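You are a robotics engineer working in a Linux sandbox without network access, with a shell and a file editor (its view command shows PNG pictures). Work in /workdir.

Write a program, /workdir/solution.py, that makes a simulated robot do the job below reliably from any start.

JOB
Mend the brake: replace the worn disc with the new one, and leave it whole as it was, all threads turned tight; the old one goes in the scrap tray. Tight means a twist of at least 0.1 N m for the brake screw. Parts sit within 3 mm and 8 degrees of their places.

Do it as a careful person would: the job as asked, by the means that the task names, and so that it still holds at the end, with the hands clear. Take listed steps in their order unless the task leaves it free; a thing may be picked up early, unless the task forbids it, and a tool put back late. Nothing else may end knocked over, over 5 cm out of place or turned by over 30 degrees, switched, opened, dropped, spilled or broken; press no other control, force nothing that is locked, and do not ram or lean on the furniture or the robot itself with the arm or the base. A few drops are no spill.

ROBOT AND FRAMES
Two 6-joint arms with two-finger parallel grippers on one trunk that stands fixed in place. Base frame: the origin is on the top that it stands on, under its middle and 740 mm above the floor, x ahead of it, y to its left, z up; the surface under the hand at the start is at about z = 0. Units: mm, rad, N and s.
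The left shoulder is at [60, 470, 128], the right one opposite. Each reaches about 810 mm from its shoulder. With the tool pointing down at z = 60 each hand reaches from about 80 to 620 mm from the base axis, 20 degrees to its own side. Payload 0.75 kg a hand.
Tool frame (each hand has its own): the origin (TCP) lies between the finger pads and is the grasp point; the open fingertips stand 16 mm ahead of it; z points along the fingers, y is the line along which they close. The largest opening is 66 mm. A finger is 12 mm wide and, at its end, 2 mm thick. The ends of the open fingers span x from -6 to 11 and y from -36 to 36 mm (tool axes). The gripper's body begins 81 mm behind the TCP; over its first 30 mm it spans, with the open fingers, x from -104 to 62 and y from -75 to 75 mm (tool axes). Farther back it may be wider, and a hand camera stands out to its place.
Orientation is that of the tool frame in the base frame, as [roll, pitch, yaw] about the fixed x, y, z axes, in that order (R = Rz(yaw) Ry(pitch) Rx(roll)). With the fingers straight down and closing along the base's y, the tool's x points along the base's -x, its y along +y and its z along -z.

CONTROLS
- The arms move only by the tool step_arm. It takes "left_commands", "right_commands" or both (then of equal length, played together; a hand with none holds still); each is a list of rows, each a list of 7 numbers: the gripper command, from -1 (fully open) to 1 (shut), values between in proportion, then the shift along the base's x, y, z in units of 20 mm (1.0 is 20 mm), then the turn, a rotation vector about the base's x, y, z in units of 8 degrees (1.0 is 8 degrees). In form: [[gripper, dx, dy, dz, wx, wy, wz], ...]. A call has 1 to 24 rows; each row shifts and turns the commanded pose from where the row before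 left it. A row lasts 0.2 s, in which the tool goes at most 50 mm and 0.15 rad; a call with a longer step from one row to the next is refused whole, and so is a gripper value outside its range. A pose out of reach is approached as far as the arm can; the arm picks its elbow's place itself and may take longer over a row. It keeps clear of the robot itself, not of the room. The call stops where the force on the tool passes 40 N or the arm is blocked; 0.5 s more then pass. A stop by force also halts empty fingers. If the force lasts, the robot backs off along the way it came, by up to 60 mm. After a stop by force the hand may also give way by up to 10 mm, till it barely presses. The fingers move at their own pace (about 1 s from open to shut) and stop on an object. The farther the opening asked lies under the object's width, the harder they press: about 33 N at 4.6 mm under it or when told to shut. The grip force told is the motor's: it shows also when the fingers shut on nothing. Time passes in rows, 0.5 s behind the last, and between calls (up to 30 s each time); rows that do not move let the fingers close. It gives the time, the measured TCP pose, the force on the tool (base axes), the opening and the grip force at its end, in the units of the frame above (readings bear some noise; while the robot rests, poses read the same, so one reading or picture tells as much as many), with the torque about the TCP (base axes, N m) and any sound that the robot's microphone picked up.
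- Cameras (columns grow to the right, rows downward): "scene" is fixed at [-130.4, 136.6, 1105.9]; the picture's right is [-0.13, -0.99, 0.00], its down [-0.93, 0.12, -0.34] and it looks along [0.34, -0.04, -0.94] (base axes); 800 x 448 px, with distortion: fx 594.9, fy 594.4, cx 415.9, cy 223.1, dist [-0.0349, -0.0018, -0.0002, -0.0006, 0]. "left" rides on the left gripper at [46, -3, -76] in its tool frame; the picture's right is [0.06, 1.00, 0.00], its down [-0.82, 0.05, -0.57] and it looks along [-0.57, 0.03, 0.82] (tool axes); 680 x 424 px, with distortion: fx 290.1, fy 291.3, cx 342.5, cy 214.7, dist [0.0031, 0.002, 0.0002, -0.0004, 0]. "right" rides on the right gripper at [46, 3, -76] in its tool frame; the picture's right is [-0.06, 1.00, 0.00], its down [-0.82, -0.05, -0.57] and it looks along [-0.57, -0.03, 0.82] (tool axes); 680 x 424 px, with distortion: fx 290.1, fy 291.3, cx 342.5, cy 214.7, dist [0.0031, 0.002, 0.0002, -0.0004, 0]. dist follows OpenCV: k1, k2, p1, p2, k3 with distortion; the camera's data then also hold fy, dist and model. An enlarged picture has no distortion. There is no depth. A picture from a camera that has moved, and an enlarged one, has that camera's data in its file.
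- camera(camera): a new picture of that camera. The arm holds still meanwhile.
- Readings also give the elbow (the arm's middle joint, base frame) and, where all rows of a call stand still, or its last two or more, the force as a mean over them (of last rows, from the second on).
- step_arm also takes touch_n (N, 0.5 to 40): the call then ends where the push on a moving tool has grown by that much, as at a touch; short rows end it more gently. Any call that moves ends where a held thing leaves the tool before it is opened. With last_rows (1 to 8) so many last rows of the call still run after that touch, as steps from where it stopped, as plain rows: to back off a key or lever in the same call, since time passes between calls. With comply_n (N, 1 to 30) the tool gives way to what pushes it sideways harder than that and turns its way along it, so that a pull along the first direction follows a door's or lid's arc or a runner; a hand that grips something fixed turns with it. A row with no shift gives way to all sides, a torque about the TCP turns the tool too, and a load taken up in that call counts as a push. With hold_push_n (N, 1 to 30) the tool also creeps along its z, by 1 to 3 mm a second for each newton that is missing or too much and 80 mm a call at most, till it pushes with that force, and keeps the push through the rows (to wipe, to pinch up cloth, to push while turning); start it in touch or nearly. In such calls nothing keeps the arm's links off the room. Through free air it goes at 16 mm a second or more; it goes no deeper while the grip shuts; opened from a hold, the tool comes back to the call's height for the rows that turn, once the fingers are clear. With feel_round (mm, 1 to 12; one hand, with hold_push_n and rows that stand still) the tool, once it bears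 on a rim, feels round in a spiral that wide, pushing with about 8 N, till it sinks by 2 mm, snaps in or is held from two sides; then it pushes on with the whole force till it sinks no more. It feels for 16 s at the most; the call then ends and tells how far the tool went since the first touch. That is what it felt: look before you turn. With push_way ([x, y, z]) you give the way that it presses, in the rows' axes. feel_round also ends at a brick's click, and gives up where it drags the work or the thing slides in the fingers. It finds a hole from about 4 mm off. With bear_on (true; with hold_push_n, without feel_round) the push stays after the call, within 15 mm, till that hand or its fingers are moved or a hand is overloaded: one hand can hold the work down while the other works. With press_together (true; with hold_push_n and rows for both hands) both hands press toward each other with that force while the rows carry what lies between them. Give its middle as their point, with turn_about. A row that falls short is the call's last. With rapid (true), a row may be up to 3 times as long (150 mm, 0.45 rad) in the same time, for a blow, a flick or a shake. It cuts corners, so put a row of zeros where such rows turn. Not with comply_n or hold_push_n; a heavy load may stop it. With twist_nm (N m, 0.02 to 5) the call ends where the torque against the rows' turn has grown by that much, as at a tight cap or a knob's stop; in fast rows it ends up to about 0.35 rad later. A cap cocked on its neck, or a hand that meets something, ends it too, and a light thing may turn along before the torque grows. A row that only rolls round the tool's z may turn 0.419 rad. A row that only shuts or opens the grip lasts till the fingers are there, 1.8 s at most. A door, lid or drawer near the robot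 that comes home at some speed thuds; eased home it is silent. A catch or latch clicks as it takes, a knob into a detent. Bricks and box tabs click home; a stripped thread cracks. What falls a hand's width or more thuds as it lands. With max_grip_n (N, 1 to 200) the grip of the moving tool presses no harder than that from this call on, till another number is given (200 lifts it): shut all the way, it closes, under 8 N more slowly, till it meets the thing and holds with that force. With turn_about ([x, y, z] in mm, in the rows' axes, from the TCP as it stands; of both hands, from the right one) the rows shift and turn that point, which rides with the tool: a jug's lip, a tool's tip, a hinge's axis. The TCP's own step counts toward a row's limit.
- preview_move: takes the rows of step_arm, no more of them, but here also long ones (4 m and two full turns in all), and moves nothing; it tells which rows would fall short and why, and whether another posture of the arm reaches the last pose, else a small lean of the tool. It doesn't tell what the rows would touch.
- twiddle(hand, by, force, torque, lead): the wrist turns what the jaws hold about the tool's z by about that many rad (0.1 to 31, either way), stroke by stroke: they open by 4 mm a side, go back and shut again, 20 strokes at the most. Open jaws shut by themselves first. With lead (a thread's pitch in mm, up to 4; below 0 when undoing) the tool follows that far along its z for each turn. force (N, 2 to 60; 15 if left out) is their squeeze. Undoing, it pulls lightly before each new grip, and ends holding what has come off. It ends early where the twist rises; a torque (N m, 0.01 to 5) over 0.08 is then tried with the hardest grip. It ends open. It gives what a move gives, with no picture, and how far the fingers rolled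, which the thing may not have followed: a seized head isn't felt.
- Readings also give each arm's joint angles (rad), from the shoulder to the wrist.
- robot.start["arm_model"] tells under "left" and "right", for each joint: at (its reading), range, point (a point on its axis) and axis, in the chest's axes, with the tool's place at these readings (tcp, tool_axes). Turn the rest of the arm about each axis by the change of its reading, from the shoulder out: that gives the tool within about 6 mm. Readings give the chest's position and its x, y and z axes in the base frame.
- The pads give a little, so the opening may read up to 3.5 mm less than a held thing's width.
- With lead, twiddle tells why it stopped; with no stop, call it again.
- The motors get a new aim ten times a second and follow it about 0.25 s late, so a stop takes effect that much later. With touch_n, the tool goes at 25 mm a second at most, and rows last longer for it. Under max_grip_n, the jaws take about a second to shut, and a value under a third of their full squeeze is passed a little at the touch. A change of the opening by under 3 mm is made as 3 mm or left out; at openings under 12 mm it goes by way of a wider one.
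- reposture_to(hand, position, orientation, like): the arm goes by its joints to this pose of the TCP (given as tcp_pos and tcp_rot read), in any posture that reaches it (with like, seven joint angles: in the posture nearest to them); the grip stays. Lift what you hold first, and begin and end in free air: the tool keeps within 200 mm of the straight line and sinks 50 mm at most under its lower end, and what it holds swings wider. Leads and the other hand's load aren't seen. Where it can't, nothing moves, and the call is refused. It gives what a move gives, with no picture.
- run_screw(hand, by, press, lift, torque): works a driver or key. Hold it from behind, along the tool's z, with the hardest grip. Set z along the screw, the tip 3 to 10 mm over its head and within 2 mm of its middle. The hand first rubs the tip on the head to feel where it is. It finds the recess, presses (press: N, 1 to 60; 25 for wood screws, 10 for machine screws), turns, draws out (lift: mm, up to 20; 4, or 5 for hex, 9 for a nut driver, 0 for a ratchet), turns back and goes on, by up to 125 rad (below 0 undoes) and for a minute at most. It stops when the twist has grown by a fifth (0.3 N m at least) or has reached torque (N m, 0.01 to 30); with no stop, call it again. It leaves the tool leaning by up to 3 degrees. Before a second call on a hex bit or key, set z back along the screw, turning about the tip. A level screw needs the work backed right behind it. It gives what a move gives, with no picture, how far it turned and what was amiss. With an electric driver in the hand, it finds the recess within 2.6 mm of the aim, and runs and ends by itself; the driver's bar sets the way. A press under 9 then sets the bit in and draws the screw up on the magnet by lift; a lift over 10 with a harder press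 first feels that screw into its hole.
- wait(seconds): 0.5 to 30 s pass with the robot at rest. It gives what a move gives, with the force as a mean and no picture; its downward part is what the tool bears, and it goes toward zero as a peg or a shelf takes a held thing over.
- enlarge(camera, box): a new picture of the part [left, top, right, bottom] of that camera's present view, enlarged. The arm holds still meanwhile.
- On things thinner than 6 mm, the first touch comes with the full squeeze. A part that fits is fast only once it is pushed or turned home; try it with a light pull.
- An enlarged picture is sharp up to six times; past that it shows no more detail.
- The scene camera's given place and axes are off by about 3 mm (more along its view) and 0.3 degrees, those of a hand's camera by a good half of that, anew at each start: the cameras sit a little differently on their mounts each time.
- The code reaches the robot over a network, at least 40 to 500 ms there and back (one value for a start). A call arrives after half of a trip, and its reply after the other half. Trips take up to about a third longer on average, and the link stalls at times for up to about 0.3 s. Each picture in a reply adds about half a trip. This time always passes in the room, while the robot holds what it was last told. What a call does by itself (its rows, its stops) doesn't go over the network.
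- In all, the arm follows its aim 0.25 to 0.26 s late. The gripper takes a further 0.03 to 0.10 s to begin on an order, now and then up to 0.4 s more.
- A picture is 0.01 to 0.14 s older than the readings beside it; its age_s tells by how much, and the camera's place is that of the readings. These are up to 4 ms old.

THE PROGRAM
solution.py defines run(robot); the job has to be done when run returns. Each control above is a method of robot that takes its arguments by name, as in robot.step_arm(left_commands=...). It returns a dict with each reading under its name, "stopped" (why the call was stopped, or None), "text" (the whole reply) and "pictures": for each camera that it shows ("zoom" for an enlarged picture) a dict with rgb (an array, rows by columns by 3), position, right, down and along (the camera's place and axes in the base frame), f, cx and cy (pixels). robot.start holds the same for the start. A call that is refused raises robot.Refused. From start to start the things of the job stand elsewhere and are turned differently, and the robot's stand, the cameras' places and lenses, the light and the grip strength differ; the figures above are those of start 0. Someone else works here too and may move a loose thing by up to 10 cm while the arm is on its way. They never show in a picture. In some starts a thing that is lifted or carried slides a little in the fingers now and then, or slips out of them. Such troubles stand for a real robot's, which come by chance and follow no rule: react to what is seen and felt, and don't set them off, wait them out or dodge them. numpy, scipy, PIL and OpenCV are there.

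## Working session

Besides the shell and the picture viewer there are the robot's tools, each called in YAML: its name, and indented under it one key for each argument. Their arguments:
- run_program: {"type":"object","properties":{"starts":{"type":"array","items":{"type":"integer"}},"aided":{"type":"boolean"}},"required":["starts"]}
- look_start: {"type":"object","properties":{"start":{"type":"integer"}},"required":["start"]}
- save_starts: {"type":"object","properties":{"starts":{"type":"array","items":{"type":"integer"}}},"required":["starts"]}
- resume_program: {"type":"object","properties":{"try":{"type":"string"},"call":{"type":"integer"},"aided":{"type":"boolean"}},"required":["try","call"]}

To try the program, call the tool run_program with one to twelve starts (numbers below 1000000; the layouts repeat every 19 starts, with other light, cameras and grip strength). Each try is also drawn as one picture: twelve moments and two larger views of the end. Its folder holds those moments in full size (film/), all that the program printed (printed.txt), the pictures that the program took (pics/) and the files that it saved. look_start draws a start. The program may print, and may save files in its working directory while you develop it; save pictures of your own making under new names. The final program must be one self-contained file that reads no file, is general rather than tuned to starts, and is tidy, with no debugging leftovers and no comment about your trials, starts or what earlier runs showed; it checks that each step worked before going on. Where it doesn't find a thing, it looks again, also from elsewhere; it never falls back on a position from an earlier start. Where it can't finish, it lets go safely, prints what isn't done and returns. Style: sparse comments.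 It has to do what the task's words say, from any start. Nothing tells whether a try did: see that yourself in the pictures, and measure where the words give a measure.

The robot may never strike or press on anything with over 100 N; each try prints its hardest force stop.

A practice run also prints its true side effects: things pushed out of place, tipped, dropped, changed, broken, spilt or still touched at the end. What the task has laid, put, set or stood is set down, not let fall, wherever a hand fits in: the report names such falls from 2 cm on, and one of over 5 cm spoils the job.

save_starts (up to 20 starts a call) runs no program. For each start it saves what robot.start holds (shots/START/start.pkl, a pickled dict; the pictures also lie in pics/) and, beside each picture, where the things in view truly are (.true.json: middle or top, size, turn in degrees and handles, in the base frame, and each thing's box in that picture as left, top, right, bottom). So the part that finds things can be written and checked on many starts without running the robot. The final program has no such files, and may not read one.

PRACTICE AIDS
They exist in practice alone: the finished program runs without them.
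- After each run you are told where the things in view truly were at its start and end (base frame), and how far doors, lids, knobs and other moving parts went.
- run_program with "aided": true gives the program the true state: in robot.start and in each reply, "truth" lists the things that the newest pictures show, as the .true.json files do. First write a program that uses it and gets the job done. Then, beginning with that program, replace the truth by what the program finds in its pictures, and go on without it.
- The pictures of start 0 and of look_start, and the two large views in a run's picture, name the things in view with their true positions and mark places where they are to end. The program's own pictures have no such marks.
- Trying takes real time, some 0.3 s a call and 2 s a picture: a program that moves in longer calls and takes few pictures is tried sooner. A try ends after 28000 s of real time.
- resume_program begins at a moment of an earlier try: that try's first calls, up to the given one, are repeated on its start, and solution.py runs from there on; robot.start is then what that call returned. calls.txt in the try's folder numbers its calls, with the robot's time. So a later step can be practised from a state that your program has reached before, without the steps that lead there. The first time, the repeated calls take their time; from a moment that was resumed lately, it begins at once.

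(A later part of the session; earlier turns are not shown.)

```bash
cd /workdir; cat dev/arm.py
```

```text
# ---------------------------------------------------------------- arms

JOINTS = [0, 1, 3, 4, 5, 6]
FRICTION_BAND = np.array([6, 13, 5, 4, 3, 6]) * 1e-3
DROOP = np.array([0, -10, -6, 0, -2, 0]) * 1e-3
STIFFNESS = np.array([80, 220, 220, 20, 40, 10]) * 1e3  # N mm per rad
SWING = (-1.11, 1.334)  # beyond this the shoulder meets the trunk
OPEN = 66.0
TIP, PAD = 17.0, 3.4  # the middle of the pads' ends, along the tool's z and x
FINGERTIPS = np.array([0, 0, TIP])
UPPER, FORE, WRIST, KINK = 305.94, 300.0, 200.0, 0.1974  # link lengths; the upper arm's bend


class Failed(Exception):
    """A step did not work."""


class Stuck(Failed):
    """A part is still fastened."""


def hand_pose(tip, yaw):
    """The tool pointing down with its fingertips at tip and its camera toward yaw."""
    return flat(*tip, yaw) @ pose(FINGERTIPS, np.diag([1.0, -1.0, -1.0]))


def leaning(point, toward, tilt, inset):
    """A hand that leans toward an azimuth about its closing line, with the camera on the high side
    (tilt > 0) or the low one. The fingers' lowest corner is level with point, inset past it."""
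    way = np.array([np.cos(toward), np.sin(toward), 0])
    R = rot(abs(tilt) * np.cross(UP, way)) @ hand_pose((0, 0, 0), toward + np.pi * (tilt >= 0))[:3, :3]
    return pose(point + inset * way - R @ (-1.8 if tilt >= 0 else 8.55, 0, TIP), R)


def tip_of(T):
    return apply(T, FINGERTIPS)


def finger_points(width, heights):
    """Points on the fingers' skin at some distances from their tips."""
    s = np.array(heights, float)[:, None]
    u, v = np.array([[0, .25, .5, .75, 1, 1, 1, .75, .5, .25, 0, 0], [0, 0, 0, 0, 0, .5, 1, 1, 1, 1, 1, .5]])
    x = (-1.8 - 0.33 * s) * (1 - u) + (8.55 + 0.2 * s) * u
    one = np.stack([x, width / 2 + np.minimum(1.65 + 0.45 * s, 32) * v, TIP - s + 0 * u], -1).reshape(-1, 3)
    return np.vstack([one, one * (1, -1, 1)])


BODY_POINTS = np.array([(x, y, z) for x in np.linspace(-104, 62, 9) for y in np.linspace(-75, 75, 9) for z in (-81, -111)])


def finger_edges(width):
    line = np.array([[-10.4, 2.5, -9], [-1.8, 0, 16], [8.55, 0, 16], [8.55, 1.65, 16], [13.5, 12.6, -9]])
    return [Rim("finger", (line + (0, width / 2, 0)) * (1, side, 1), closed=False) for side in (1, -1)]


def finger_bulk(width):
    corners = np.array([[-1.9, -0.2, 16.2], [8.7, -0.2, 16.2], [8.7, 1.9, 16.2], [-1.9, 1.9, 16.2],
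                        [-20, 3, -45], [21, 3, -45], [21, 30, -45], [-20, 30, -45]])
    root = np.array([[x, y, z] for x in (-20, 22) for y in (3, 32) for z in (-36, -52)])
    return [Solid("finger", [(c + (0, width / 2, 0)) * (1, side, 1)]) for side in (1, -1) for c in (corners, root)]


def line(start, end, pace=35.0, turn=0.13):
    shift, v = end[:3, 3] - start[:3, 3], rotvec(end[:3, :3] @ start[:3, :3].T)
    if np.linalg.norm(shift) < 0.5 and np.linalg.norm(np.cross(v, start[:3, 2])) < 0.005:
        turn = 0.412
    n = int(max(1, np.ceil(np.linalg.norm(shift) / pace), np.ceil(np.linalg.norm(v) / turn)))
    return [pose(start[:3, 3] + shift * k / n, rot(v * k / n) @ start[:3, :3]) for k in range(1, n + 1)]


class Arm(Camera):
    """One arm. Poses given to it are true ones; offset holds what its readings miss."""

    def __init__(self, robot, side):
        super().__init__(robot, side)
        model = robot.start["arm_model"][side]
        chest = pose(robot.start["chest position"], Rotation.from_matrix(np.transpose(robot.start["chest axes"])).as_matrix())
        self.zero = np.array(model["at"])[JOINTS]
        self.limits = np.array(model["range"])[JOINTS] + (0.01, -0.01)
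        self.limits[0] = SWING
        self.points = apply(chest, np.array(model["point"])[JOINTS])
        self.axes = unit(np.array(model["axis"])[JOINTS]) @ chest[:3, :3].T
        self.home = chest @ pose(model["tcp"], Rotation.from_matrix(np.transpose(model["tool_axes"])).as_matrix())
        self.spin = np.sign(self.axes[5] @ self.home[:3, 2])
        self.offset = np.zeros(6)
        self.droop = DROOP
        self.opening = OPEN
        self.focus = FINGERTIPS
        self.load, self.hold = None, None  # the thing in the hand, and its pose there
        self.take(robot.start)
        self.aim, self.astray = self.read, True  # the commanded pose, and whether it is in doubt
        self.rest = hand_pose((280, 0.96 * self.points[0, 1], 310), np.pi)
        self.calibrate()

    def forward(self, q, jacobian=False):
        T, points, axes = np.eye(4), [], []
        for p, a, R in zip(self.points, self.axes, rot(self.axes * (q - self.zero)[:, None])):
            points.append(apply(T, p))
            axes.append(T[:3, :3] @ a)
            T = T @ pose(p - R @ p, R)
        T = T @ self.home
        if jacobian:
            return T, np.vstack([np.cross(axes, T[:3, 3] - np.array(points)).T, np.transpose(axes)])
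        return T

    def command(self, q):
        return self.forward(np.clip(q, *self.limits.T))

    def solve(self, T, q):
        q = np.array(q, float)
        for _ in range(40):
            now, J = self.forward(q, True)
            e = np.r_[T[:3, 3] - now[:3, 3], rotvec(T[:3, :3] @ now[:3, :3].T)]
            if np.abs(e).max() < 1e-5:
                break
            step = np.linalg.lstsq(J, e, rcond=None)[0]
            q += step * min(1.0, 0.4 / np.abs(step).max())
        return q

    def take(self, reply):
        self.reply, s = reply, self.side
        self.read = pose(reply[s + "_tcp_pos"], Rotation.from_euler("xyz", reply[s + "_tcp_rot"]).as_matrix())
        self.q = self.solve(self.read, np.array(reply[s + "_joint angles"])[JOINTS])
        self.width = reply[s + "_grip_width"]
        self.force = np.array(reply.get(s + "_mean force", reply[s + "_ft_force"]))
        self.twist = np.array(reply[s + "_torque"]) @ self.read[:3, 2]
        self.stopped = reply["stopped"]

    @property
    def true(self):
        return self.forward(self.q + self.offset)

    @property
    def tip(self):
        return tip_of(self.true)

    @property
    def eye(self):
        return self.true @ self.mount

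    @property
    def leverage(self):
        """How the working point and the tool's axes move with each joint."""
        T, J = self.forward(self.q + self.offset, True)
        J[:3] += np.cross(J[3:].T, T[:3, :3] @ self.focus).T
        return J

    @property
    def bias(self):
        """How far each joint's command has to lie from where it is to stay."""
        return self.droop + (self.load.weight * self.leverage[2] / STIFFNESS if self.load else 0)

    def correct(self, T):
        self.offset = self.solve(T, self.q + self.offset) - self.q

    def joints_for(self, T):
        return self.solve(T, self.q + self.offset) - self.offset

    def reach(self, T, spare=0.0):
        """Joint readings for a pose, or None where it is too near the arm's limits."""
        x, y, h = T[:3, 3] - WRIST * T[:3, 2] - self.points[1]
        r, azimuth = np.hypot(x, y), np.arctan2(y, x)
        d, swing = np.hypot(r, h), self.axes[0, 2] * azimuth
        if not (SWING[0] + spare < swing - self.offset[0] < SWING[1] - spare and 150 < d < 592 - 300 * spare):
            return None
        upper = np.arctan2(r, h) - np.arccos((UPPER ** 2 + d * d - FORE ** 2) / (2 * UPPER * d))
        fore = np.arctan2(r, h) + np.arccos((FORE ** 2 + d * d - UPPER ** 2) / (2 * FORE * d))
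        R = rot((0, -fore, 0)) @ rot((0, 0, -azimuth)) @ T[:3, :3]
        q = np.array([swing, upper - KINK, fore - upper + KINK, self.spin * np.arctan2(R[1, 2], R[0, 2]),
                      np.arccos(np.clip(R[2, 2], -1, 1)), self.spin * np.arctan2(R[2, 1], -R[2, 0])]) - self.offset
        q[5] = wrap(q[5])
        free = np.all((np.abs(q - self.limits.mean(1)) < np.ptp(self.limits, axis=1) / 2 - 0.07 - spare)[1:])
        return q if free and q[4] > 0.27 + spare else None

    def first(self, poses, spare=0.0):
        """The first of some poses that is within reach, else the last."""
        return next((T for T in poses if self.reach(T, spare) is not None), poses[-1])

    def stance(self, point, focus, roll=0.0, spare=0.01):
        """The most upright pose within reach that brings a point of the tool to a place."""
        def joints(R, focus):
            T = pose(point - R @ focus, R)
            q = self.reach(T, spare)
            return self.reach(rolled(T, 1), spare) if q is None else q

        for tilt in np.radians(np.arange(0, 40, 0.5)):
            for toward in np.radians(np.arange(0, 360, 10)):
                q = joints(leaning(np.zeros(3), toward, tilt, 0)[:3, :3], focus * UP)
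                if q is not None:
                    R = self.forward(np.r_[q[:5], roll * self.spin] + self.offset)[:3, :3]
                    if joints(R, focus) is not None:
                        return pose(point - R @ focus, R)
        raise Failed("a place is out of reach")

    def play(self, aims, **options):
        """Go through commanded poses, in as many rows as they need. False if that was cut short."""
        aims = [P for start, end in zip([self.aim] + aims, aims) for P in line(start, end, 48, 0.145)]
        for first in range(0, len(aims), 24):
            rows, last = [], self.aim
            for aim in aims[first:first + 24]:
                turn = np.degrees(rotvec(aim[:3, :3] @ last[:3, :3].T)) / 8
                row = [1 - 2 * self.opening / OPEN, *(aim[:3, 3] - last[:3, 3]) / 20, *turn]
                rows.append([round(float(x), 6) for x in row])
                last = aim
            self.take(self.robot.step_arm(**{self.side + "_commands": rows}, **options))
            self.aim, self.astray = (self.read, True) if self.stopped else (last, self.astray)
            note(self)  # DEV
            if self.load and (self.width < self.load.narrowest or "left the tool" in (self.stopped or "")):
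                lost, self.load = self.load, None
                lost.T = self.true @ self.hold
                raise Failed(f"the {lost.name} slipped out of the hand")
            if self.stopped and not options:
                raise Failed(self.stopped)
            if self.stopped:
                return False
            if "out of reach" in self.reply["text"]:
                self.reposture(self.q + self.bias)
                return False
        return True

    def learn(self, change):
        self.droop = DROOP + np.clip(self.droop + change - DROOP, -0.025, 0.025)

    def move(self, T, pace=35.0):
        q = self.joints_for(T)
        lead = FRICTION_BAND * np.clip((q - self.q) / 0.01, -1, 1) * 0.8
        aims = line(self.aim, self.command(q + self.bias + lead), pace)
        before = self.q
        if self.play(aims + aims[-1:] * (len(aims) > 1)):
            self.learn(np.clip(q - self.q, -0.015, 0.015) * 0.4 * (np.abs(q - before) > 0.03))

    def follow(self, poses):
        """Go through close-set poses, leading each joint across its friction band."""
        aims, last = [self.aim], self.q + self.offset
        for T in poses:
            q = self.solve(T, last)
            lead = FRICTION_BAND * np.clip((q - last) / 0.004, -1, 1) * 0.7
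            aims.append(self.command(q - self.offset + self.bias + lead))
            last = q
        return self.play(aims[1:] + aims[-1:])

    def above(self, T, by):
        """The pose from which sinking leads to T."""
        return self.forward(self.solve(T, self.q + self.offset) + by * np.eye(6)[1] / self.leverage[2, 1])

    def sink(self, by, q=None):
        """Go down (or up) by the shoulder alone; friction keeps the other joints where they are, or at q."""
        lift = np.eye(6)[1] / self.leverage[2, 1]
        start = np.where(lift, self.q, self.q if q is None else q) + self.bias - np.sign(by * lift) * FRICTION_BAND
        return self.play([self.command(start - z * lift) for z in np.r_[np.linspace(0, by, 2 + int(abs(by) / 3)), by]])

    def lower(self, T, step):
        """Sink in steps, which bound the push on whatever is met. True once the hand is down at T."""
        q, stalls = self.q, 0
        while stalls < 2 and (height := -self.miss(T)[0][2]) > 0:
            self.sink(step, q)
            note(self, "lower", self.miss(T)[0], self.force)  # DEV
            stalls += height + self.miss(T)[0][2] < 1
        return self.miss(T)[0][2] >= 0

    def reposture(self, q):
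        """Go by the joints. This also fixes the commanded pose where it is not known."""
        q = np.clip(q, *(self.limits + (0.02, -0.02)).T)
        aim = self.forward(q)
        angles = Rotation.from_matrix(aim[:3, :3]).as_euler("xyz")
        self.take(self.robot.reposture_to(hand=self.side, position=aim[:3, 3].tolist(), orientation=angles.tolist(),
                                          like=np.insert(q, 2, 0).tolist()))
        self.aim, self.astray = (self.read, True) if self.stopped else (aim, False)
        note(self)  # DEV

    def lifted(self, q, level):
        """Joint readings with the hand and its load raised above level: straight up, or else by the shoulder."""
        load = [apply(self.hold, self.load.corners)] if self.load else []
        points = np.vstack([finger_points(self.opening, [0]), BODY_POINTS, *load])
        for _ in range(2):
            T, J = self.forward(q + self.offset, True)
            short = max(0, level - apply(T, points)[:, 2].min())
            if self.reach(raised(T, short), -0.01) is None:
                q = q + short * np.eye(6)[1] / J[2, 1]
            else:
                q = self.solve(raised(T, short), q + self.offset) - self.offset
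        return q

    def travel(self, T, level=135.0, pace=35.0):
        """Go to T by the joints, keeping above level."""
        if self.reach(T, -0.03) is None:
            raise Failed("a place is out of reach")
        last = self.lifted(self.reach(T, -0.03), level)
        for _ in range(3):
            aims, first = [self.aim], self.lifted(self.q, level)
            for q in np.linspace(first, last, int(2 + np.abs(last - first)[:5].max() / 0.12 + abs(last - first)[5] / 0.5)):
                aims += line(aims[-1], self.command(self.lifted(q, level) + self.bias), pace)
            if self.play(aims[1:] + aims[-1:]) or np.linalg.norm(self.tip - tip_of(self.forward(last + self.offset))) < 25:
                if self.astray:
                    self.reposture(self.q + self.bias)
                return self.move(T, pace)
        raise Failed("the arm does not get through")

    def grip(self, opening):
        self.opening = opening
        self.play([self.aim])
        return self.width

    def miss(self, T):
        """How far the working point (mm) and the tool's axes (degrees) are from a pose."""
        now = self.true
        return apply(T, self.focus) - apply(now, self.focus), np.degrees(rotvec(T[:3, :3] @ now[:3, :3].T))

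    def settle(self, T, across=0.6, along=1.0, angle=0.8, tries=14):
        """Bring the hand to a pose in free air, leading each joint across its friction band."""
        droop = self.droop
        for n in range(tries):
            d, a = self.miss(T)
            slack = 1 + max(0, n - tries / 2) / tries * 2
            if np.hypot(*d[:2]) < across * slack and abs(d[2]) < along * slack and np.abs(a).max() < angle * slack:
                note(self, n, d, a)  # DEV
                return True
            scale = 1 / np.r_[across, across, along, np.radians([angle] * 3)]
            J, e = self.leverage * scale[:, None], np.r_[d, np.radians(a)] * scale
            best = None
            for code in range(1, 64):
                used = [j for j in range(6) if code >> j & 1]
                step = np.linalg.lstsq(J[:, used], e, rcond=None)[0]
                cost = np.sum((J[:, used] @ step - e) ** 2) + np.sum((J[:, used] * 0.0015) ** 2)
                if best is None or cost < best[0]:
                    best = cost, used, step
            step = np.zeros(6)
            step[best[1]] = best[2]
            wanted, way = self.q + step, np.sign(step)
            push = self.command(wanted + self.bias + way * FRICTION_BAND)
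            before = self.q
            if not self.play([push]) or np.linalg.norm(self.force) > 22:
                break
            short = np.clip(wanted - self.q, -0.012, 0.012)
            stuck = (way != 0) & (np.abs(self.q - before) < 0.001)
            self.learn(np.where(way != 0, 0.5 * short + stuck * way * 0.001, 0.3 * short))
        note(self, "unsettled", *self.miss(T))  # DEV
        self.droop = (droop + self.droop) / 2
        return False

    def picture(self, around=None, margin=1.15):
        view = super().picture(around, margin)
        view.blind = cv2.dilate(silhouette(view, self.true, finger_bulk(self.width)), np.ones((7, 7)))
        return view

    def calibrate(self):
        """Find where the camera really sits from the outline of the open fingers."""
        T, share, _ = fit_pose([self.lens], finger_edges(self.width), self.read, (4, 4, 4, 0.01, 0.01, 0.01),
                               reaches=(24, 8, 2))
        self.mount = inv(T if share > 0.7 else self.read) @ self.lens.T
```

```bash
cd /workdir; cat dev/screws.py
```

```text
# ---------------------------------------------------------------- the driver

ACROSS, ALONG = 119.0, 114.5  # where the two grips lie on the handle


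def crosswise(depth, back=0.0, side=0.0):
    """A hand across the driver's waist, its fingertips depth past the axis, in the driver's frame."""
    R = rot((0, -back, 0)) @ np.c_[UP, (0, 1, 0), (-1, 0, 0)]
    return flat(0, 0, 0, side) @ pose((-depth, 0, ACROSS) - R @ (PAD, 0, TIP), R)


def room_beside(side):
    """The opening and depth with which the lower finger of a leaning hand clears the board and its rails."""
    sin, cos = np.sin(abs(side)), np.cos(side)
    opening = 35 - 5 * sin
    outer = opening / 2 + 1.65
    board = (14.5 - outer * sin) / cos
    rail = 11 * cos - 20.5 * sin + (20.5 * cos + 11 * sin - outer) / 0.45
    return opening, min(10.0, board, rail)


def lengthwise(turn):
    """A hand that holds the driver from behind, its fingertips against the collar."""
    return flat(0, 0, 0, turn) @ pose((-PAD, 0, ALONG + TIP), np.diag([1.0, -1.0, -1.0]))


def from_behind(arm):
    return arm.hold[2, 2] < -0.7


def askew(arm):
    """Whether a driver held from behind has worked its way toward the pads' edge, or tilted."""
    return abs(apply(arm.hold, ALONG * UP)[0] - PAD) > 6 or lean(arm.hold) > 9


def swayed(D, widest):
    return [spun(D, (0, 0, 150), turn) for turn in np.radians(sorted(range(-widest, widest + 1, 3), key=abs))]


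class Passing(Bench):
    """One hand picks the driver up across its waist; the other takes it over from behind, to turn it."""

    def see_driver(self, arm, D, reach=0, slide=0, holder=None, views=None):
        """The driver's pose near D. Its bands look alike from behind, so fits start all along it."""
        views, pivot, fits = views or [arm.picture()], self.driver.pivot, []
        fingers = [Solid("finger", [apply(inv(holder.hold), f.points)], 0) for f in finger_bulk(holder.width)] if holder else []
        for reach, widest, rolls in ((reach, 9 * (reach > 15), [0]), (reach + 8, 9, [0, -22, 22, 45]), (reach + 20, 18, [0, 45])):
            near = locate(views[0], DRIVER + fingers, swayed(D, widest), self.driver.spread, (), reach, pivot)[0] if reach else D
            fits += [fit_pose(views, DRIVER, rolled(backed(near, z), roll), (3, 3, 4, 2, 2, 6), [(near, fingers)], (12, 6, 3, 2), pivot)
                     for z in np.arange(-slide, slide + 1, 3) for roll in np.radians(rolls)]
            T, share, count = best_fit(fits)
            if share > 0.8:
                break
        log("  driver %.2f %d" % (share, count), len(fits), apply(inv(arm.true) @ T, [(0, 0, 0), (0, 0, ALONG)]).ravel(), "roll %.0f" % np.degrees(heading(inv(D) @ T)), "w", arm.width, arm.reply["clock"])  # DEV
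        if share < 0.55 or count < 20:
            raise Failed("the driver is not where it should be")
        if holder:
            holder.hold = rolled(holder.hold, heading(inv(D) @ T))
        return T

    def check_hold(self, arm, slide=0, views=None):
        """See how the driver sits in the hand. From behind, the opening tells best how far it stands out."""
        views = views or [arm.picture()]
        D = self.see_driver(arm, arm.true @ arm.hold, 0, slide, None, views)
        if from_behind(arm):
            out = (inv(arm.true) @ D)[2, 3] - ALONG - TIP
            D = backed(D, np.clip(out, -0.5, 1 + 1.2 * max(0, arm.width - 22.4)) - out)
            D = fit_pose(views, DRIVER, D, (3, 3, 0.03, 2, 2, 1), (), (10, 5, 3, 2), self.driver.pivot)[0]
            log("    held", apply(inv(arm.true) @ D, [(0, 0, 0), (0, 0, ALONG)]).ravel(), "roll %.0f" % np.degrees(wrap(heading(inv(arm.true) @ D), np.pi / 2)))  # DEV
        arm.hold = inv(arm.true) @ D
        return D

    def grip_driver(self, arm, D, H, opening, holder=None):
        """Close a hand across the driver from 70 mm off, looking on the way."""
        up = D[:3, 0]
        D = holder.true @ holder.hold if holder else D
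        for back, reach, within in ((30, 25, 2.0), (5, 8, 1.0), (0, None, 1.0)):
            D = D if reach is None else self.see_driver(arm, D, reach, 0, holder)
            T = facing(D, up) @ H
            arm.opening = opening
            if back:
                arm.move(backed(T, back + 2), 20)
            arm.settle(backed(T, back), within, 1.5 * within, 2.5, 6 if back else 3)
        log("  gripping", *arm.miss(T), arm.force)  # DEV
        if np.linalg.norm(arm.miss(T)[0]) > 5 or not 19 < arm.grip(0) < 31:
            raise Failed("the driver was missed")
        arm.load, arm.hold = self.driver, inv(arm.true) @ D
        return facing(D, up)

    def pick_driver(self):
        D = facing(self.driver.T, UP)
        choices = [(abs(side) + 1.5 * back + 4 * (0.07 - spare) + np.linalg.norm(arm.rest[:3, 3] - D[:3, 3]) / 1000
                    - bool(self.rack and self.rack[0] is arm), arm, back, side)
                   for arm in self.arms for back in np.radians([0, 15, 30]) for side in np.radians(np.arange(-54, 55, 2))
                   for spare in (0.07, 0.02)
                   if all(arm.reach(backed(D @ crosswise(room_beside(side)[1], back, side), by), spare) is not None for by in (0, 70))]
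        if not choices:
            raise Failed("the driver is out of reach")
        _, arm, back, side = min(choices, key=lambda c: c[0])
        opening, depth = room_beside(side)
        H = crosswise(depth, back, side)
        log("pick", arm.side, np.degrees([back, side]), opening, depth)  # DEV
        arm.opening, arm.focus = OPEN, FINGERTIPS
        self.go(arm, backed(D @ H, 70))
        D = self.grip_driver(arm, D, H, opening)
        self.rack = self.rack or (arm, D, back, side, arm.offset)
        arm.move(raised(arm.true, 40), 15)
        self.check_hold(arm)
        return arm

    def meeting(self, giver):
        """Where the driver is passed, with its x toward one arm and its handle toward the other; and that other's grip."""
        side = np.sign(giver.rest[1, 3])
        x, z = unit(np.array([[0, side, 1.0], [0, -side, 1.0]]))
        P = pose(np.array([235, 0, 260]) - 140 * z, np.c_[x, np.cross(z, x), z])
        return P, max((lengthwise(turn) for turn in (np.pi / 2, -np.pi / 2)), key=lambda K: (P @ K)[0, 0])

    def pass_on(self, giver):
        taker = self.other(giver)
        P, K = self.meeting(giver)
        self.go(giver, P @ inv(facing(giver.hold, -UP)))
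        D, toward, views = self.check_hold(giver), -giver.true[:3, 2], []
        taker.opening, taker.focus = 50, FINGERTIPS
        taker.travel(facing(D, toward) @ K @ pose((22, 0, -130)), 250)
        for back, reach, within in ((85, 25, 2.0), (30, 8, 1.2), (3, 0, 1.0), (0, 0, 0.7), (-1, 0, 0.7), (-2, 0, 0.7)):
            views = [taker.picture()] + views[:1] * (back < 30)
            D = self.see_driver(taker, D, reach, 9, giver, views)
            T = backed(facing(D, toward) @ K, back)
            if back > 0:
                taker.move(backed(T, 3), 20)
            taker.settle(T, within, 1.5 * within, 1.5 * within, 6)
            taker.opening = 42
            if back <= 0 and np.linalg.norm(taker.miss(T)[0]) < 3:
                log("  taking", *taker.miss(T), "roll %.0f" % np.degrees(wrap(heading(inv(taker.true) @ D), np.pi / 2)))  # DEV
                if 19 < taker.grip(0) < 26.5 - back:
                    break
                taker.grip(42)
        else:
            raise Failed("the driver was not taken over")
        taker.load, taker.hold, giver.load = self.driver, inv(taker.true) @ D, None
        giver.grip(48)
        giver.move(backed(giver.true, 55), 20)
        giver.travel(giver.rest, 200)
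        self.check_hold(taker, 6)
        return taker

    def pass_back(self, holder):
        arm = self.other(holder)
        _, _, back, side, _ = self.rack
        (P, K), H = self.meeting(arm), crosswise(room_beside(side)[1], back)
        holder.focus = FINGERTIPS
        self.go(holder, P @ K)
        D = facing(self.check_hold(holder), (holder.true @ inv(K))[:3, 0])
        arm.opening, arm.focus = 48, FINGERTIPS
        arm.travel(backed(D @ H, 70), 220)
        self.grip_driver(arm, D, H, 38, holder)
        holder.load = None
        holder.grip(44)
        holder.move(backed(holder.true, 115), 25)
        holder.travel(holder.rest, 250)
        self.check_hold(arm)
        return arm

    def fetch_driver(self):
        """Gives the arm that holds the driver ready for turning."""
        arm = self.holder(self.driver) or self.pick_driver()
        if from_behind(arm) and askew(arm):
            arm = self.pass_back(arm)
        return arm if from_behind(arm) else self.pass_on(arm)

    def return_driver(self):
        if not self.rack:
            return
        arm = self.holder(self.driver) or self.pick_driver()
        arm = self.pass_back(arm) if from_behind(arm) else arm
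        picker, D, back, side, offset = self.rack
        opening, depth = room_beside(side)
        T = D @ inv(facing(arm.hold, inv(crosswise(depth, back, side))[:3, 0]))
        arm.offset = offset if arm is picker else arm.offset
        self.go(arm, raised(T, 25))
        arm.settle(raised(T, 12), 1.5, 3, 1.5, 6)
        arm.follow([raised(T, z) for z in (8, 4, 0, -3)])
        log("  laid", *arm.miss(T), arm.force)  # DEV
        arm.load, self.driver.T = None, D
        arm.grip(opening)
        arm.move(backed(arm.true, 45), 15)
        self.driver.T = self.see_driver(arm, D, 10)
        if self.driver.off(D, self.driver.middle) > 25:
            raise Failed("the driver did not stay in its place")
        self.rack = None
        self.park(arm)


# ---------------------------------------------------------------- the screws

ROLL = 2.9  # the wrist's travel either way in a stroke
PRESS = 15.0
TIGHT = 0.14  # N m, with a margin over what the job asks
GAIN = 0.7  # how far a stroke moves a screw


class Screwing(Passing):
    def head(self, end, rise=0.0):
        return apply(self.motor.T, (end * PITCH, 0, HEAD_TOP + np.clip(rise, 0, THREAD)))

    def watch_tip(self, arm, reach, slide=0):
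        """See the driver in the hand and the motor behind it."""
        marks = np.vstack([apply(self.motor.T, oblong(55, 45, 76)), apply(arm.true @ arm.hold, (0, 0, 30))])
        close = arm.picture(marks, 1.1 + reach / 60)
        D = self.check_hold(arm, slide, [close, arm.picture()] if slide else [close])
        arm.focus = arm.hold[:3, 3]
        self.align(arm, close, reach, [(D, DRIVER)])

    def tip_from(self, arm, point):
        return apply(arm.true, arm.focus) - point

    def set_on(self, head, way):
        arm = self.fetch_driver()
        arm.focus = arm.hold[:3, 3]
        self.go(arm, arm.stance(head + 26 * UP, arm.focus, -way * ROLL), 122)
        self.watch_tip(arm, 25, 3)
        arm.move(arm.stance(head + 10 * UP, arm.focus, -way * ROLL))
        return arm

    def whirl(self, arm, firm, last):
        rolls = np.interp(np.arange(1, 18), (0, 7, 17), (arm.q[5], -0.37 * last, last))
        arm.play([arm.command(q) for q in [firm] * 2 + [np.r_[firm[:5], r] for r in rolls]])

    def stroke(self, arm, head, way, gently=False):
        """Lower the bit by the shoulder alone, bring the wrist's axis over it, press, turn, draw out and turn back.

        Tells whether the bit stayed on the screw, and whether the screw held against the turn."""
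        height = np.clip(self.tip_from(arm, head)[2], 5.5, 8)
        arm.settle(arm.stance(head + height * UP, arm.focus, arm.spin * arm.q[5]), 0.9, 2.5, 2.0, 6)
        log("hover tip", self.tip_from(arm, head), "lean %.1f" % lean(arm.true), arm.reply["clock"], arm.bias * 1000)  # DEV
        J, free, height = arm.leverage[:3], arm.q + arm.bias, self.tip_from(arm, head)[2]
        lift, push = np.eye(6)[1] / J[2, 1], J.T @ arm.true[:3, 2] / STIFFNESS
        shift = np.r_[np.linalg.solve(J[:, :3], arm.true[:3, :2] @ arm.focus[:2]), 0, 0, 0]
        touch = free - np.sign(lift) * FRICTION_BAND - (height + 2.5) * lift + 3 * push
        arm.play([arm.command(q) for q in ((free + touch) / 2, touch, touch)])
        log("   touch", self.tip_from(arm, head), arm.force)  # DEV
        x, y, z = self.tip_from(arm, head)
        on, held, last = np.hypot(x, y) < 3 and -6.5 < z < 4.5, False, way * arm.spin * ROLL
        if on:
            firm = touch + np.where(lift, PRESS - np.clip(arm.force[2], 2, 20), PRESS - 5) * push
            firm += shift + FRICTION_BAND * np.clip(shift / 0.004, -1, 1) * (lift == 0)
            (gently or self.whirl)(arm, firm, last)
            on = self.tip_from(arm, head)[2] > z - 5
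            held = on and "torque" in (arm.stopped or "")
            log("TURNED tip", self.tip_from(arm, head), "F", arm.force, "tw %.2f" % arm.twist, "q6 %.2f" % arm.q[5], "w", arm.width, on, held, arm.reply["clock"])  # DEV
        clear = max(2.5, self.tip_from(arm, head)[2] + 5)
        up = np.r_[free[:5], arm.q[5] - 0.06 * np.sign(last)] + np.sign(lift) * FRICTION_BAND + (clear + 2 - height) * lift
        for _ in range(4):
            arm.play([arm.command(up)] * 2)
            if self.tip_from(arm, head)[2] > clear:
                break
            up += 3 * lift
        if arm.astray:
            arm.reposture(np.r_[up[:5], arm.q[5]])
        arm.play([arm.command(np.r_[up[:5], r]) for r in np.linspace(up[5], -last, 2 + int(abs(up[5] + last) / 0.41))[1:]])
        return on, held

    def turn(self, end, rise, way, count):
        """Give a screw so many good strokes; True as soon as it holds against two in a row."""
        arm, held, made = self.set_on(self.head(end, rise), way), False, 0
        for _ in range(count + 8):
            head = self.head(end, rise - way * GAIN * made)
            self.watch_tip(arm, 0)
            log("      truth", true_screw(head))  # DEV
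            if askew(arm):
                arm = self.set_on(head, way)
                self.watch_tip(arm, 0)
            on, again = self.stroke(arm, head, way, held)
            if held and again:
                return True
            held, made = again or held and not on, made + (on and not held and not again)
            if made >= count and not held:
                return False
        raise Failed("the bit does not stay on a screw")

    def rise(self, end):
        """How far a screw's head stands over its seat, seen from aside."""
        arm, M = self.holder(self.driver), self.motor.T
        away = unit((arm.points[0] - self.head(end)) * (1, 1, 0))
        arm.travel(arm.stance(self.head(end) + 28 * UP + 125 * away, arm.focus, np.sign(arm.spin * arm.q[5]) * np.pi / 2, 0.05), 122)
        view = self.align(arm, arm.picture(apply(M, oblong(50, 36, 90)), 1.45), 21, [(arm.true @ arm.hold, DRIVER)])
        T, share, count = best_fit(fit_pose([view], HEAD, M @ flat(end * PITCH, 0, z), (0.2, 0.2, 2, 0.3, 0.3, 0.1), [(M, COVER[:3])],
                                            (6, 3, 2), (0, 0, HEAD_TOP)) for z in np.arange(0, 4.6, 0.75))
        log("RISE", apply(inv(M) @ T, (0, 0, 103)) - (end * PITCH, 0, 103), "%.2f" % share, count, true_screw(self.head(end)), arm.reply["clock"])  # DEV
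        return T[2, 3]

    def undo(self, end, rise):
        for _ in range(6):
            self.turn(end, rise, -1, int(np.clip((THREAD + 0.9 - rise) / GAIN, 1, 5) + 0.5))
            if rise > 2.6:
                return
            rise = self.rise(end)
        raise Failed("a screw does not come undone")

    def tighten(self, end, rise):
        for _ in range(5):
            held = self.turn(end, rise, 1, int(rise / GAIN) + 3)
            rise = self.rise(end)
            if held and rise < 1.0:
                return
            if held:
                self.turn(end, rise, -1, 3)
        raise Failed("a screw does not get tight")
```

```bash
cd /workdir; cat dev/bench.py dev/parts.py
```

```text
# ---------------------------------------------------------------- finding things

WORKSPACE = 460.0  # the things of the job lie within this distance of the trunk
LOOKOUTS = [(270, 230, 0), (270, 40, 0), (220, 330, 90), (140, 330, 150), (250, 150, -60)]  # x, outward, camera's azimuth
STEADY = (0.15, 0.15, 0.02, 0.03, 0.03, 0.08)  # what is left of the motor's spread after a short move


class Bench:
    """The arms, the cameras and what is known of the things on the table."""

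    def __init__(self, robot):
        self.robot = robot
        self.arms = [Arm(robot, side) for side in ("left", "right")]
        self.scene = Camera(robot, "scene")
        self.motor = Thing("motor", WHOLE, (0, 0, 90), (90, 90), (8, 8, 8, 3, 3, 4), range(0, 180, 7), self.motor_guesses, 0.6)
        self.driver = Thing("driver", DRIVER, (0, 0, 150), (15, 25), (8, 8, 8, 4, 4, 6), (0, -3, 3, -6, 6, -10, 10),
                            driver_guesses, 0.45, 12, 1.0)
        self.tray = Thing("tray", TRAY, (0, 0, 25), (25, 25), (8, 8, 6, 2, 2, 6), range(0, 180, 7),
                          by_colour("red", 18, 4000, 30000), 0.5)
        self.worn, self.new = (Part(name, DISC, -4, -2.5, 46, 8, 0.7, [(a, 0) for a in range(0, 360, 10)], range(-52, 37, 4), [0],
                                    range(0, 90, 10), by_colour(colour, 12, 450, 3000, 10))
                               for name, colour in (("worn disc", "dark"), ("new disc", "orange")))
        self.cover, self.housing = (
            Part(name, body, foot, *measures, [(a + b, (a / wide) ** 2) for a in range(-wide, wide + 1, 7) for b in (0, 180)],
                 range(0, 37, 4), [0, -4, 4], range(0, 180, 7), by_colour("green", 25, 900, 7000, -foot))
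            for name, body, foot, *measures, wide in (("cover", COVER, 84, 85.5, 50, 8, 4.5, 28),
                                                      ("housing", HOUSING, 92, 102.5, 38, 5, 2.8, 42)))
        self.worn.seated = self.cover.seated = self.housing.seated = True
        self.rack = None  # where the driver belongs, while it is away
        self.refuge = None  # where the part in the hand can be set down

    def motor_guesses(self, view):
        if self.cover.seated and self.housing.seated:
            return patches(view, "green", 103, 900, 7000)
        return [pose((x, y, 0)) @ self.motor.T for x in range(-90, 91, 30) for y in range(-90, 91, 30)]

    def spot(self, thing, camera, view):
        """Look closer at whatever may be the thing in a wide view."""
        last = np.array([150.0, 0, 0]) if thing.T is None else thing.middle
        taken = self.new.middle if thing is self.worn else 0
        guesses = sorted((T for T in thing.guesses(view) if thing.off(T, 0) < WORKSPACE and thing.off(T, taken) > 35),
                         key=lambda T: thing.off(T, last))
        for _ in range(6):
            if not guesses:
                break
            place = apply(guesses[0], thing.pivot)
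            here = [T for T in guesses if thing.off(T, place) < 40]
            guesses = [T for T in guesses if thing.off(T, place) >= 40]
            close = camera.picture(np.vstack([apply(T, thing.corners) for T in here]), 1.3)
            T = thing.fit(close, [T for T in thing.guesses(close) if thing.off(T, place) < 40] or here, 16, turns=thing.turns)
            if T is not None:
                if thing is not self.driver and thing.T is not None and T[:3, 0] @ thing.T[:3, 0] < 0:
                    T = rolled(T, np.pi)
                thing.T = thing.settled(T, close.T[:3, 3])
                return True
        return False

    def lookouts(self):
        yield self.scene
        for x, out, azimuth in LOOKOUTS:
            for arm in self.arms:
                side = np.sign(arm.rest[1, 3])
                T = hand_pose((x, side * out, 250), side * np.radians(azimuth))
                if not arm.load and arm.reach(T) is not None:
                    self.go(arm, T, 200)
                    yield arm

    def find(self, *things):
        """Search with the fixed camera first, then with the hands' cameras from several places."""
        for camera in self.lookouts():
            view = camera.picture()
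            things = [thing for thing in things if not self.spot(thing, camera, view)]
            if not things:
                return
        raise Failed("not found: " + ", ".join(thing.name for thing in things))

    def other(self, arm):
        return self.arms[arm is self.arms[0]]

    def holder(self, thing):
        return next((arm for arm in self.arms if arm.load is thing), None)

    def park(self, *arms):
        for arm in arms:
            if np.linalg.norm(arm.tip - tip_of(arm.rest)) > 40:
                arm.travel(arm.rest)

    def go(self, arm, T, level=135.0):
        """Travel with the other arm out of the way."""
        self.park(self.other(arm))
        arm.travel(T, level)

    def align(self, arm, view, reach, others=()):
        """Correct an arm's readings by how its camera sees the motor."""
        M = self.motor.T
        for reach, doubt, least in [(reach, 1, None), (45, 1, None)] if reach else [(0, STEADY, 0.75), (0, 0.35, None), (25, 1, None)]:
            T = self.motor.fit(view, [M], reach, others, (0, -4, 4, -8, 8) if reach else (0,), doubt, least)
            if T is not None:
                arm.correct(M @ inv(T) @ arm.true)
                view.T = arm.eye
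                return view
        raise Failed("the motor is not where it was")

    def sight(self, arm, reach):
        marks = apply(self.motor.T, np.vstack([oblong(60, 50, 14), oblong(46, 31, 100)]))
        return self.align(arm, arm.picture(marks, 1.05 + reach / 60), reach)

    def overlook(self, arm, roll):
        self.go(arm, arm.stance(self.motor.middle + 22 * UP, np.array([-25, 0, 100]), np.clip(roll, -2.7, 2.7), 0.05))

    def find_motor(self):
        """Find the motor; if it stands somewhere new, let both hands see it there."""
        before = self.motor.T
        self.find(self.motor)
        if before is not None and self.motor.off(before, self.motor.middle) < 8:
            self.motor.T = before
            return False
        self.motor.T = flat(*self.motor.middle[:2], 0, heading(self.motor.T))
        for arm in self.arms:
            for roll in (0.0, 1.2, -1.2) * (arm.load is None):
                self.overlook(arm, roll)
                with suppress(Failed):
                    self.sight(arm, 25)
                    break
        self.park(*self.arms)
        return True

    def survey(self):
        for arm in self.arms:
            arm.reposture(arm.reach(arm.rest))
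        if all(self.find_motor() for _ in range(4)):
            raise Failed("the motor keeps moving")
        self.find(self.driver, self.new, self.tray)


# ---------------------------------------------------------------- the parts

PLAY = 12.0  # how much wider than a part the fingers open
SHAFT_TOP = 104.0


class Fitting(Screwing):
    def seats(self, part):
        M = self.motor.T
        return [M @ flat(0, 0, 80, k * np.pi / 2) for k in range(4)] if part.body is DISC else [M]

    def seat(self, part, seated):
        part.seated = seated
        disc = LINING if self.worn.seated or self.new.seated else HUB
        self.motor.body = FRAME + disc + (STUDS if not self.cover.seated else COVER if self.housing.seated else PLATE + STUDS)

    def where(self, part):
        return self.seats(part)[0] if part.seated else part.T

    def blocks(self, moving):
        M, S, D = self.motor.T, self.tray.T, self.driver.T
        found = [block(M, 0, 900, 900), block(np.eye(4), 75, r=52), block(np.eye(4), 600, r=32),
                 block(M, 14, 60, 50), block(M, 76, 46, 31), block(M, 112, r=5),
                 *(block(M, 92, r=5.5, x=x) for x in (PITCH, -PITCH)),
                 *(block(S, 30, 2, 55, x=x) for x in (63, -63)), *(block(S, 30, 65, 2, y=y) for y in (53, -53)),
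                 block(facing(D, UP) @ pose((0, 0, 102), np.c_[UP, (0, -1, 0), (1, 0, 0)]), 15 if self.holder(self.driver) else 40, 88, r=16)]
        for part in (self.cover, self.worn, self.new):
            if part is not moving and (part, moving) != (self.cover, self.housing):
                T = self.where(part)
                found.append(block(T, apply(T, part.corners)[:, 2].max(), 19 * (part is self.cover), r=part.span / 2))
        return found

    def strain(self, arm, T, part, blocks):
        """How hard it is for a hand to stand at T and over it: for its reach, and for the room around it."""
        spare = next((s for s in (0.06, 0.04, 0.02) if all(arm.reach(raised(T, z), s) is not None for z in (0, 40))), None)
        if spare is None:
            return np.inf
        fingers = gaps(apply(raised(T, 6), finger_points(part.span + PLAY, (0, 5, 10, 16, 24, 34, 46))), blocks).min()
        body = apply(T, BODY_POINTS)
        room = min(2.5 * fingers, gaps(body, blocks).min(), body[:, 2].min() - 9)
        return np.inf if room < 4 else (0.06 - spare) * 25 + max(0, 14 - room) / 7 + max(0, body[:, 0].max() - 290) / 40

    def plan(self, part, goals):
        """The easiest way to bring a part to one of the goals: its cost, the arm, the grip and the goal."""
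        blocks, start, best = self.blocks(part), self.where(part), (np.inf, None, None, None)
        for awkward, H in part.grips:
            for arm in self.arms:
                cost = awkward + self.strain(arm, start @ H, part, blocks) if awkward < best[0] and not arm.load else np.inf
                for G in goals:
                    if cost < best[0]:
                        best = min(best, (cost + self.strain(arm, G @ H, part, blocks), arm, H, G), key=lambda way: way[0])
        log("plan", part.name, "%.2f" % best[0], *((best[1].side, "lean %.0f" % lean(best[2]), "cam", (start @ best[2])[:3, 0], apply(best[3], part.pivot)) if best[1] else ()))  # DEV
        return best

    def clearings(self, arm, part):
        """Poses for a part on bare ground within an arm's easy reach, the best places first."""
        side, start = np.sign(arm.rest[1, 3]), self.where(part)
        blocks = self.blocks(part)[1:] + [block(self.tray.T, 30, 65, 55)]
        arm.opening = OPEN
        self.go(arm, hand_pose((260, side * 210, 340), 0), 200)
        view = arm.picture()
        X = np.stack(np.meshgrid(np.arange(60, 340, 2.0), side * np.arange(-40, 440, 2.0), 4.0, indexing="ij"), -1)[:, :, 0]
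        uv = view.pixels(X.reshape(-1, 3))
        tone = view.sample(view.tone, uv.reshape(*X.shape[:2], 2))
        edge = np.hypot(*(cv2.Sobel(tone, cv2.CV_32F, k, 1 - k) / 8 for k in (0, 1))).max(2)
        bare = (edge < 4) & view.inside(uv).reshape(edge.shape) & (gaps(X, blocks) > 5)
        room = 2 * cv2.distanceTransform(np.pad(bare, 1).astype(np.uint8), cv2.DIST_L2, 5)[1:-1, 1:-1]
        cv2.imwrite("edge%d.png" % len(LOG), np.hstack([tone[..., ::-1], np.dstack([edge * 25] * 3), np.dstack([room * 4] * 3)]).clip(0, 255).astype(np.uint8))  # DEV
        spare, out = room - part.span / 2 - 8, X[..., 0] + 0.24 * side * X[..., 1] - 215
        cost = np.abs(out) / 40 - np.minimum(spare, 20) / 8 + np.linalg.norm(X - apply(start, part.pivot), axis=2) / 300
        cost[spare <= 0] = np.inf
        while np.isfinite(cost.min()):
            at = X[np.unravel_index(cost.argmin(), cost.shape)]
            cost[np.linalg.norm(X - at, axis=2) < 30] = np.inf
            poses = [flat(*at[:2], 4 - part.foot, heading(start) + a) for a in np.radians(sorted(range(-180, 180, 15), key=abs))]
            ends = [(apply(T, [(x, 0, 0) for x in part.corners[:2, 0]]) - X[0, 0]) / (2, 2 * side, 1) for T in poses]
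            yield [T for T, at in zip(poses, ends) if view.sample(room, at[:, 1::-1]).min() > 8]

    def see_part(self, arm, part, reach):
        """Bring a hand and a part into one frame: by the motor if the part sits on it."""
        if part.seated:
            return self.sight(arm, reach)
        view = arm.picture(apply(part.T, part.corners), 1.45 + reach / 25)
        T = part.fit(view, [part.T], reach + 5, turns=(0, -10, 10) if reach > 15 else (0,), doubt=1.0 if reach > 15 else 0.4)
        if T is None:
            raise Failed(f"the {part.name} is not where it was")
        part.T = T

    def see_load(self, arm, view=None):
        part, guess = arm.load, arm.true @ arm.hold
        view = view or arm.picture(apply(guess, part.corners), 1.3)
        T = part.fit(view, [guess], 0, doubt=0.4, least=0.8)
        if T is None:
            hinge = pose(part.pivot)
            swings = [guess @ hinge @ pose(R=rot(a * inv(arm.hold)[:3, 1])) @ inv(hinge) for a in (0, -0.2, 0.2)]
            T = part.fit(view, swings, 8, turns=(0, -10, 10))
        if T is None:
            raise Failed(f"the {part.name} is not seen in the hand")
        arm.hold = inv(arm.true) @ T
        arm.focus = apply(arm.hold, part.foot * UP)
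        return T

    def take(self, part, goals):
        """Pick a part up so that it can be brought to one of the goals. Gives the arm and that goal."""
        for _ in range(3):
            cost, arm, H, G = self.plan(part, goals)
            if arm is None:
                raise Failed(f"the {part.name} is out of reach")
            before = self.where(part)
            arm.opening, arm.focus = OPEN, apply(inv(H), part.pivot)
            self.go(arm, arm.first([raised(backed(before @ H, 60 - up), up) for up in (0, 30, 60)], 0.02))
            self.see_part(arm, part, 25)
            start = self.where(part)
            if lean(inv(before) @ start) < 5 and self.strain(arm, start @ H, part, self.blocks(part)) < cost + 1:
                break
        arm.opening = part.span + PLAY
        arm.move(raised(start @ H, 20), 20)
        self.see_part(arm, part, 0)
        start = self.where(part)
        T = start @ H
        arm.settle(raised(T, 18), 1.2, 3.0, 1.5, 4)
        arm.follow([raised(T, z) for z in (14, 10, 6)])
        arm.settle(arm.above(T, 4), 1.0, 2.0, 2.0, 5)
        arm.sink(-arm.miss(T)[0][2])
        log("take", part.name, *arm.miss(T), arm.force, arm.reply["clock"])  # DEV
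        if np.linalg.norm(arm.miss(T)[0]) > 4.5 or abs(arm.grip(0) - part.span) > 5:
            raise Failed(f"the {part.name} was missed")
        log("   gripped", arm.width, *arm.miss(T), arm.force)  # DEV
        T = arm.true
        arm.follow([raised(T, z) for z in (3, 6, 9, 12)])
        log("   lifted", *arm.miss(T), arm.force)  # DEV
        if part.seated and arm.miss(T)[0][2] > -7 and arm.force[2] < -11:
            arm.move(T)
            raise Stuck(f"the {part.name} does not come off")
        arm.load, arm.hold = part, inv(T) @ start
        self.refuge = start if G[2, 3] + part.foot > 50 else G
        arm.follow([raised(T, z) for z in (15, 19, 24, 32, 40)])
        self.seat(part, False)
        part.T = self.see_load(arm)
        return arm, G

    def let_go(self, arm):
        part, arm.load = arm.load, None
        part.T, T = arm.true @ arm.hold, arm.true
        arm.grip(part.span + PLAY)
        arm.follow([raised(T, z) for z in (5, 12, 22, 40)])

    def set_down(self, arm, G):
        """Lower the load till the ground bears it."""
        part, T = arm.load, G @ inv(arm.hold)
        self.go(arm, raised(T, 22))
        arm.follow([raised(T, z) for z in (17, 13)])
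        aim = np.inf
        for _ in range(9):
            height = -arm.miss(T)[0][2]
            aim = min(aim - 2.5, height - 5)
            arm.follow([raised(T, aim + z) for z in (2.5, 0)])
            log("   down", arm.miss(T)[0], arm.force)  # DEV
            if height + arm.miss(T)[0][2] < 1.5 and arm.force[2] > 5 or arm.force[2] > 14:
                self.let_go(arm)
                return self.see_part(arm, part, 5)
        raise Failed(f"the {part.name} was not set down")

    def put_aside(self, part):
        arm = self.plan(part, [self.where(part)])[1]
        for goals in islice(self.clearings(arm, part), 6) if arm else ():
            if self.plan(part, goals)[1]:
                return self.set_down(*self.take(part, goals))
        raise Failed(f"the {part.name} can't be put aside")

    def scrap(self, part):
        arm, G = self.take(part, [self.tray.T @ flat(0, 0, 8, a) for a in np.radians(range(0, 360, 20))])
        self.go(arm, raised(G @ inv(arm.hold), 110))
        view, before = arm.picture(), self.tray.T
        T = self.tray.fit(view, [before], 30, [(self.see_load(arm, view), part.body)], (0, -8, 8))
        if T is None:
            self.park(arm)
            self.find(self.tray)
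        else:
            self.tray.T = self.tray.settled(T, view.T[:3, 3])
        self.refuge = pose((self.tray.T - before)[:3, 3] * (1, 1, 0)) @ G
        self.set_down(arm, self.refuge)

    def scrapped(self, part):
        x, y, z = apply(inv(self.tray.T), part.middle)
        return not part.seated and abs(x) < 48 and abs(y) < 38 and z < 20

    def watch_load(self, arm, reach):
        """See the part in the hand and the motor behind it."""
        part = arm.load
        marks = np.vstack([apply(self.motor.T, oblong(55, 45, 60)), apply(arm.true @ arm.hold, part.corners)])
        view = arm.picture(marks, 1.05 + reach / 80)
        self.align(arm, view, reach, [(self.see_load(arm, view), part.body)])

    def thread(self, arm, G, entry, tight):
        """Lower the load past a height at which it may catch. A tight fit is pushed harder, and rolled to and fro."""
        def over(z):
            return raised(G @ inv(arm.hold), z)

        def through():
            return arm.miss(over(entry - 3.2))[0][2] > 0

        for _ in range(4):
            hold = arm.hold
            for across in (0.7, 0.4):
                self.watch_load(arm, 0)
                arm.settle(arm.above(over(entry), 3), across, 1.2, 2 * across, 8)
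            log("hover", *arm.miss(over(0)), arm.reply["clock"], arm.bias * 1000)  # DEV
            arm.lower(over(entry - 3.5), 6.0 if tight else 3.8)
            for turn in np.radians([3, 3, -3, -3, -3, -3, 3, 3]):
                if tight and not through():
                    arm.play([rolled(arm.aim, turn)] * 2)
                    log("   rolled", *arm.miss(over(0)), arm.force)  # DEV
            self.watch_load(arm, 0)
            log("   sunk", *arm.miss(over(0)), arm.force)  # DEV
            if through():
                return
            if lean(inv(hold) @ arm.hold) > 6:
                break
            arm.sink(-6)
        raise Failed(f"the {arm.load.name} does not go on")

    def misfit(self, arm, part, G):
        """How far the rim of a part lies from where it should on the motor."""
        self.overlook(arm, arm.spin * arm.q[5])
        view = arm.picture(apply(self.motor.T, np.vstack([oblong(60, 50, 14), oblong(46, 31, 100)])), 1.25)
        self.align(arm, view, 10, [(G, part.body)])
        for _ in range(2):
            T = part.fit(view, [G], 0, turns=(0, -4, 4), doubt=0.3)
            if T is None:
                return np.inf
            self.align(arm, view, 0, [(T, part.body)])
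        log("   left", apply(inv(G) @ T, part.pivot) - part.pivot, np.degrees(rotvec(inv(G) @ T)), [(t["name"][:5], t["centre"], t["yaw"], t["tilt"]) for t in TRUTH[0].get("truth", []) if t["name"] in ("joint motor", "new disc", "pressure plate", "green magnet housing", "brake screw") and "centre" in t])  # DEV
        rim = part.pivot + np.outer((1, -1), (min(PITCH, part.corners[1, 0]), 0, 0))
        return np.linalg.norm((apply(T, rim) - apply(G, rim)) * (1, 1, 0.5), axis=1).max()

    def mount(self, part):
        """Put a part on the motor. Gives its misfit."""
        if self.plan(part, self.seats(part))[0] > 3.5 and not part.seated:
            self.put_aside(part)
        arm, G = self.take(part, self.seats(part))
        tall, T = SHAFT_TOP - G[2, 3] - part.foot, G @ inv(arm.hold)
        beside = [pose(T[:3, :2] @ (30, y) * (1, 1, 0) + (x, 0, tall + 30)) @ T for y in (-65, 65, -40, 40, 0) for x in (0, 20, 40, 60)]
        self.go(arm, arm.first([P for P in beside if np.hypot(*P[:2, 3]) > 130] + [raised(T, tall + 30)], 0.03))
        self.watch_load(arm, 25)
        arm.move(raised(G @ inv(arm.hold), tall + 24), 25)
        arm.settle(raised(G @ inv(arm.hold), tall + 12), 1.5, 3, 2, 3)
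        self.thread(arm, G, tall, False)
        if tall - 5 > part.snug + 8:
            arm.follow([raised(G @ inv(arm.hold), z) for z in np.linspace(tall - 8, part.snug + 6, 3)])
        self.thread(arm, G, part.snug, True)
        arm.lower(raised(G @ inv(arm.hold), -1.0), 4.0)
        d, a = arm.miss(G @ inv(arm.hold))
        log("   seated", d, a, arm.force)  # DEV
        if abs(d[2]) > 2.5:
            raise Failed(f"the {part.name} does not reach its seat")
        self.let_go(arm)
        misfit = self.misfit(arm, part, G)
        if misfit > 4.5:
            raise Failed(f"the {part.name} did not stay on its seat")
        self.seat(part, True)
        return misfit
```

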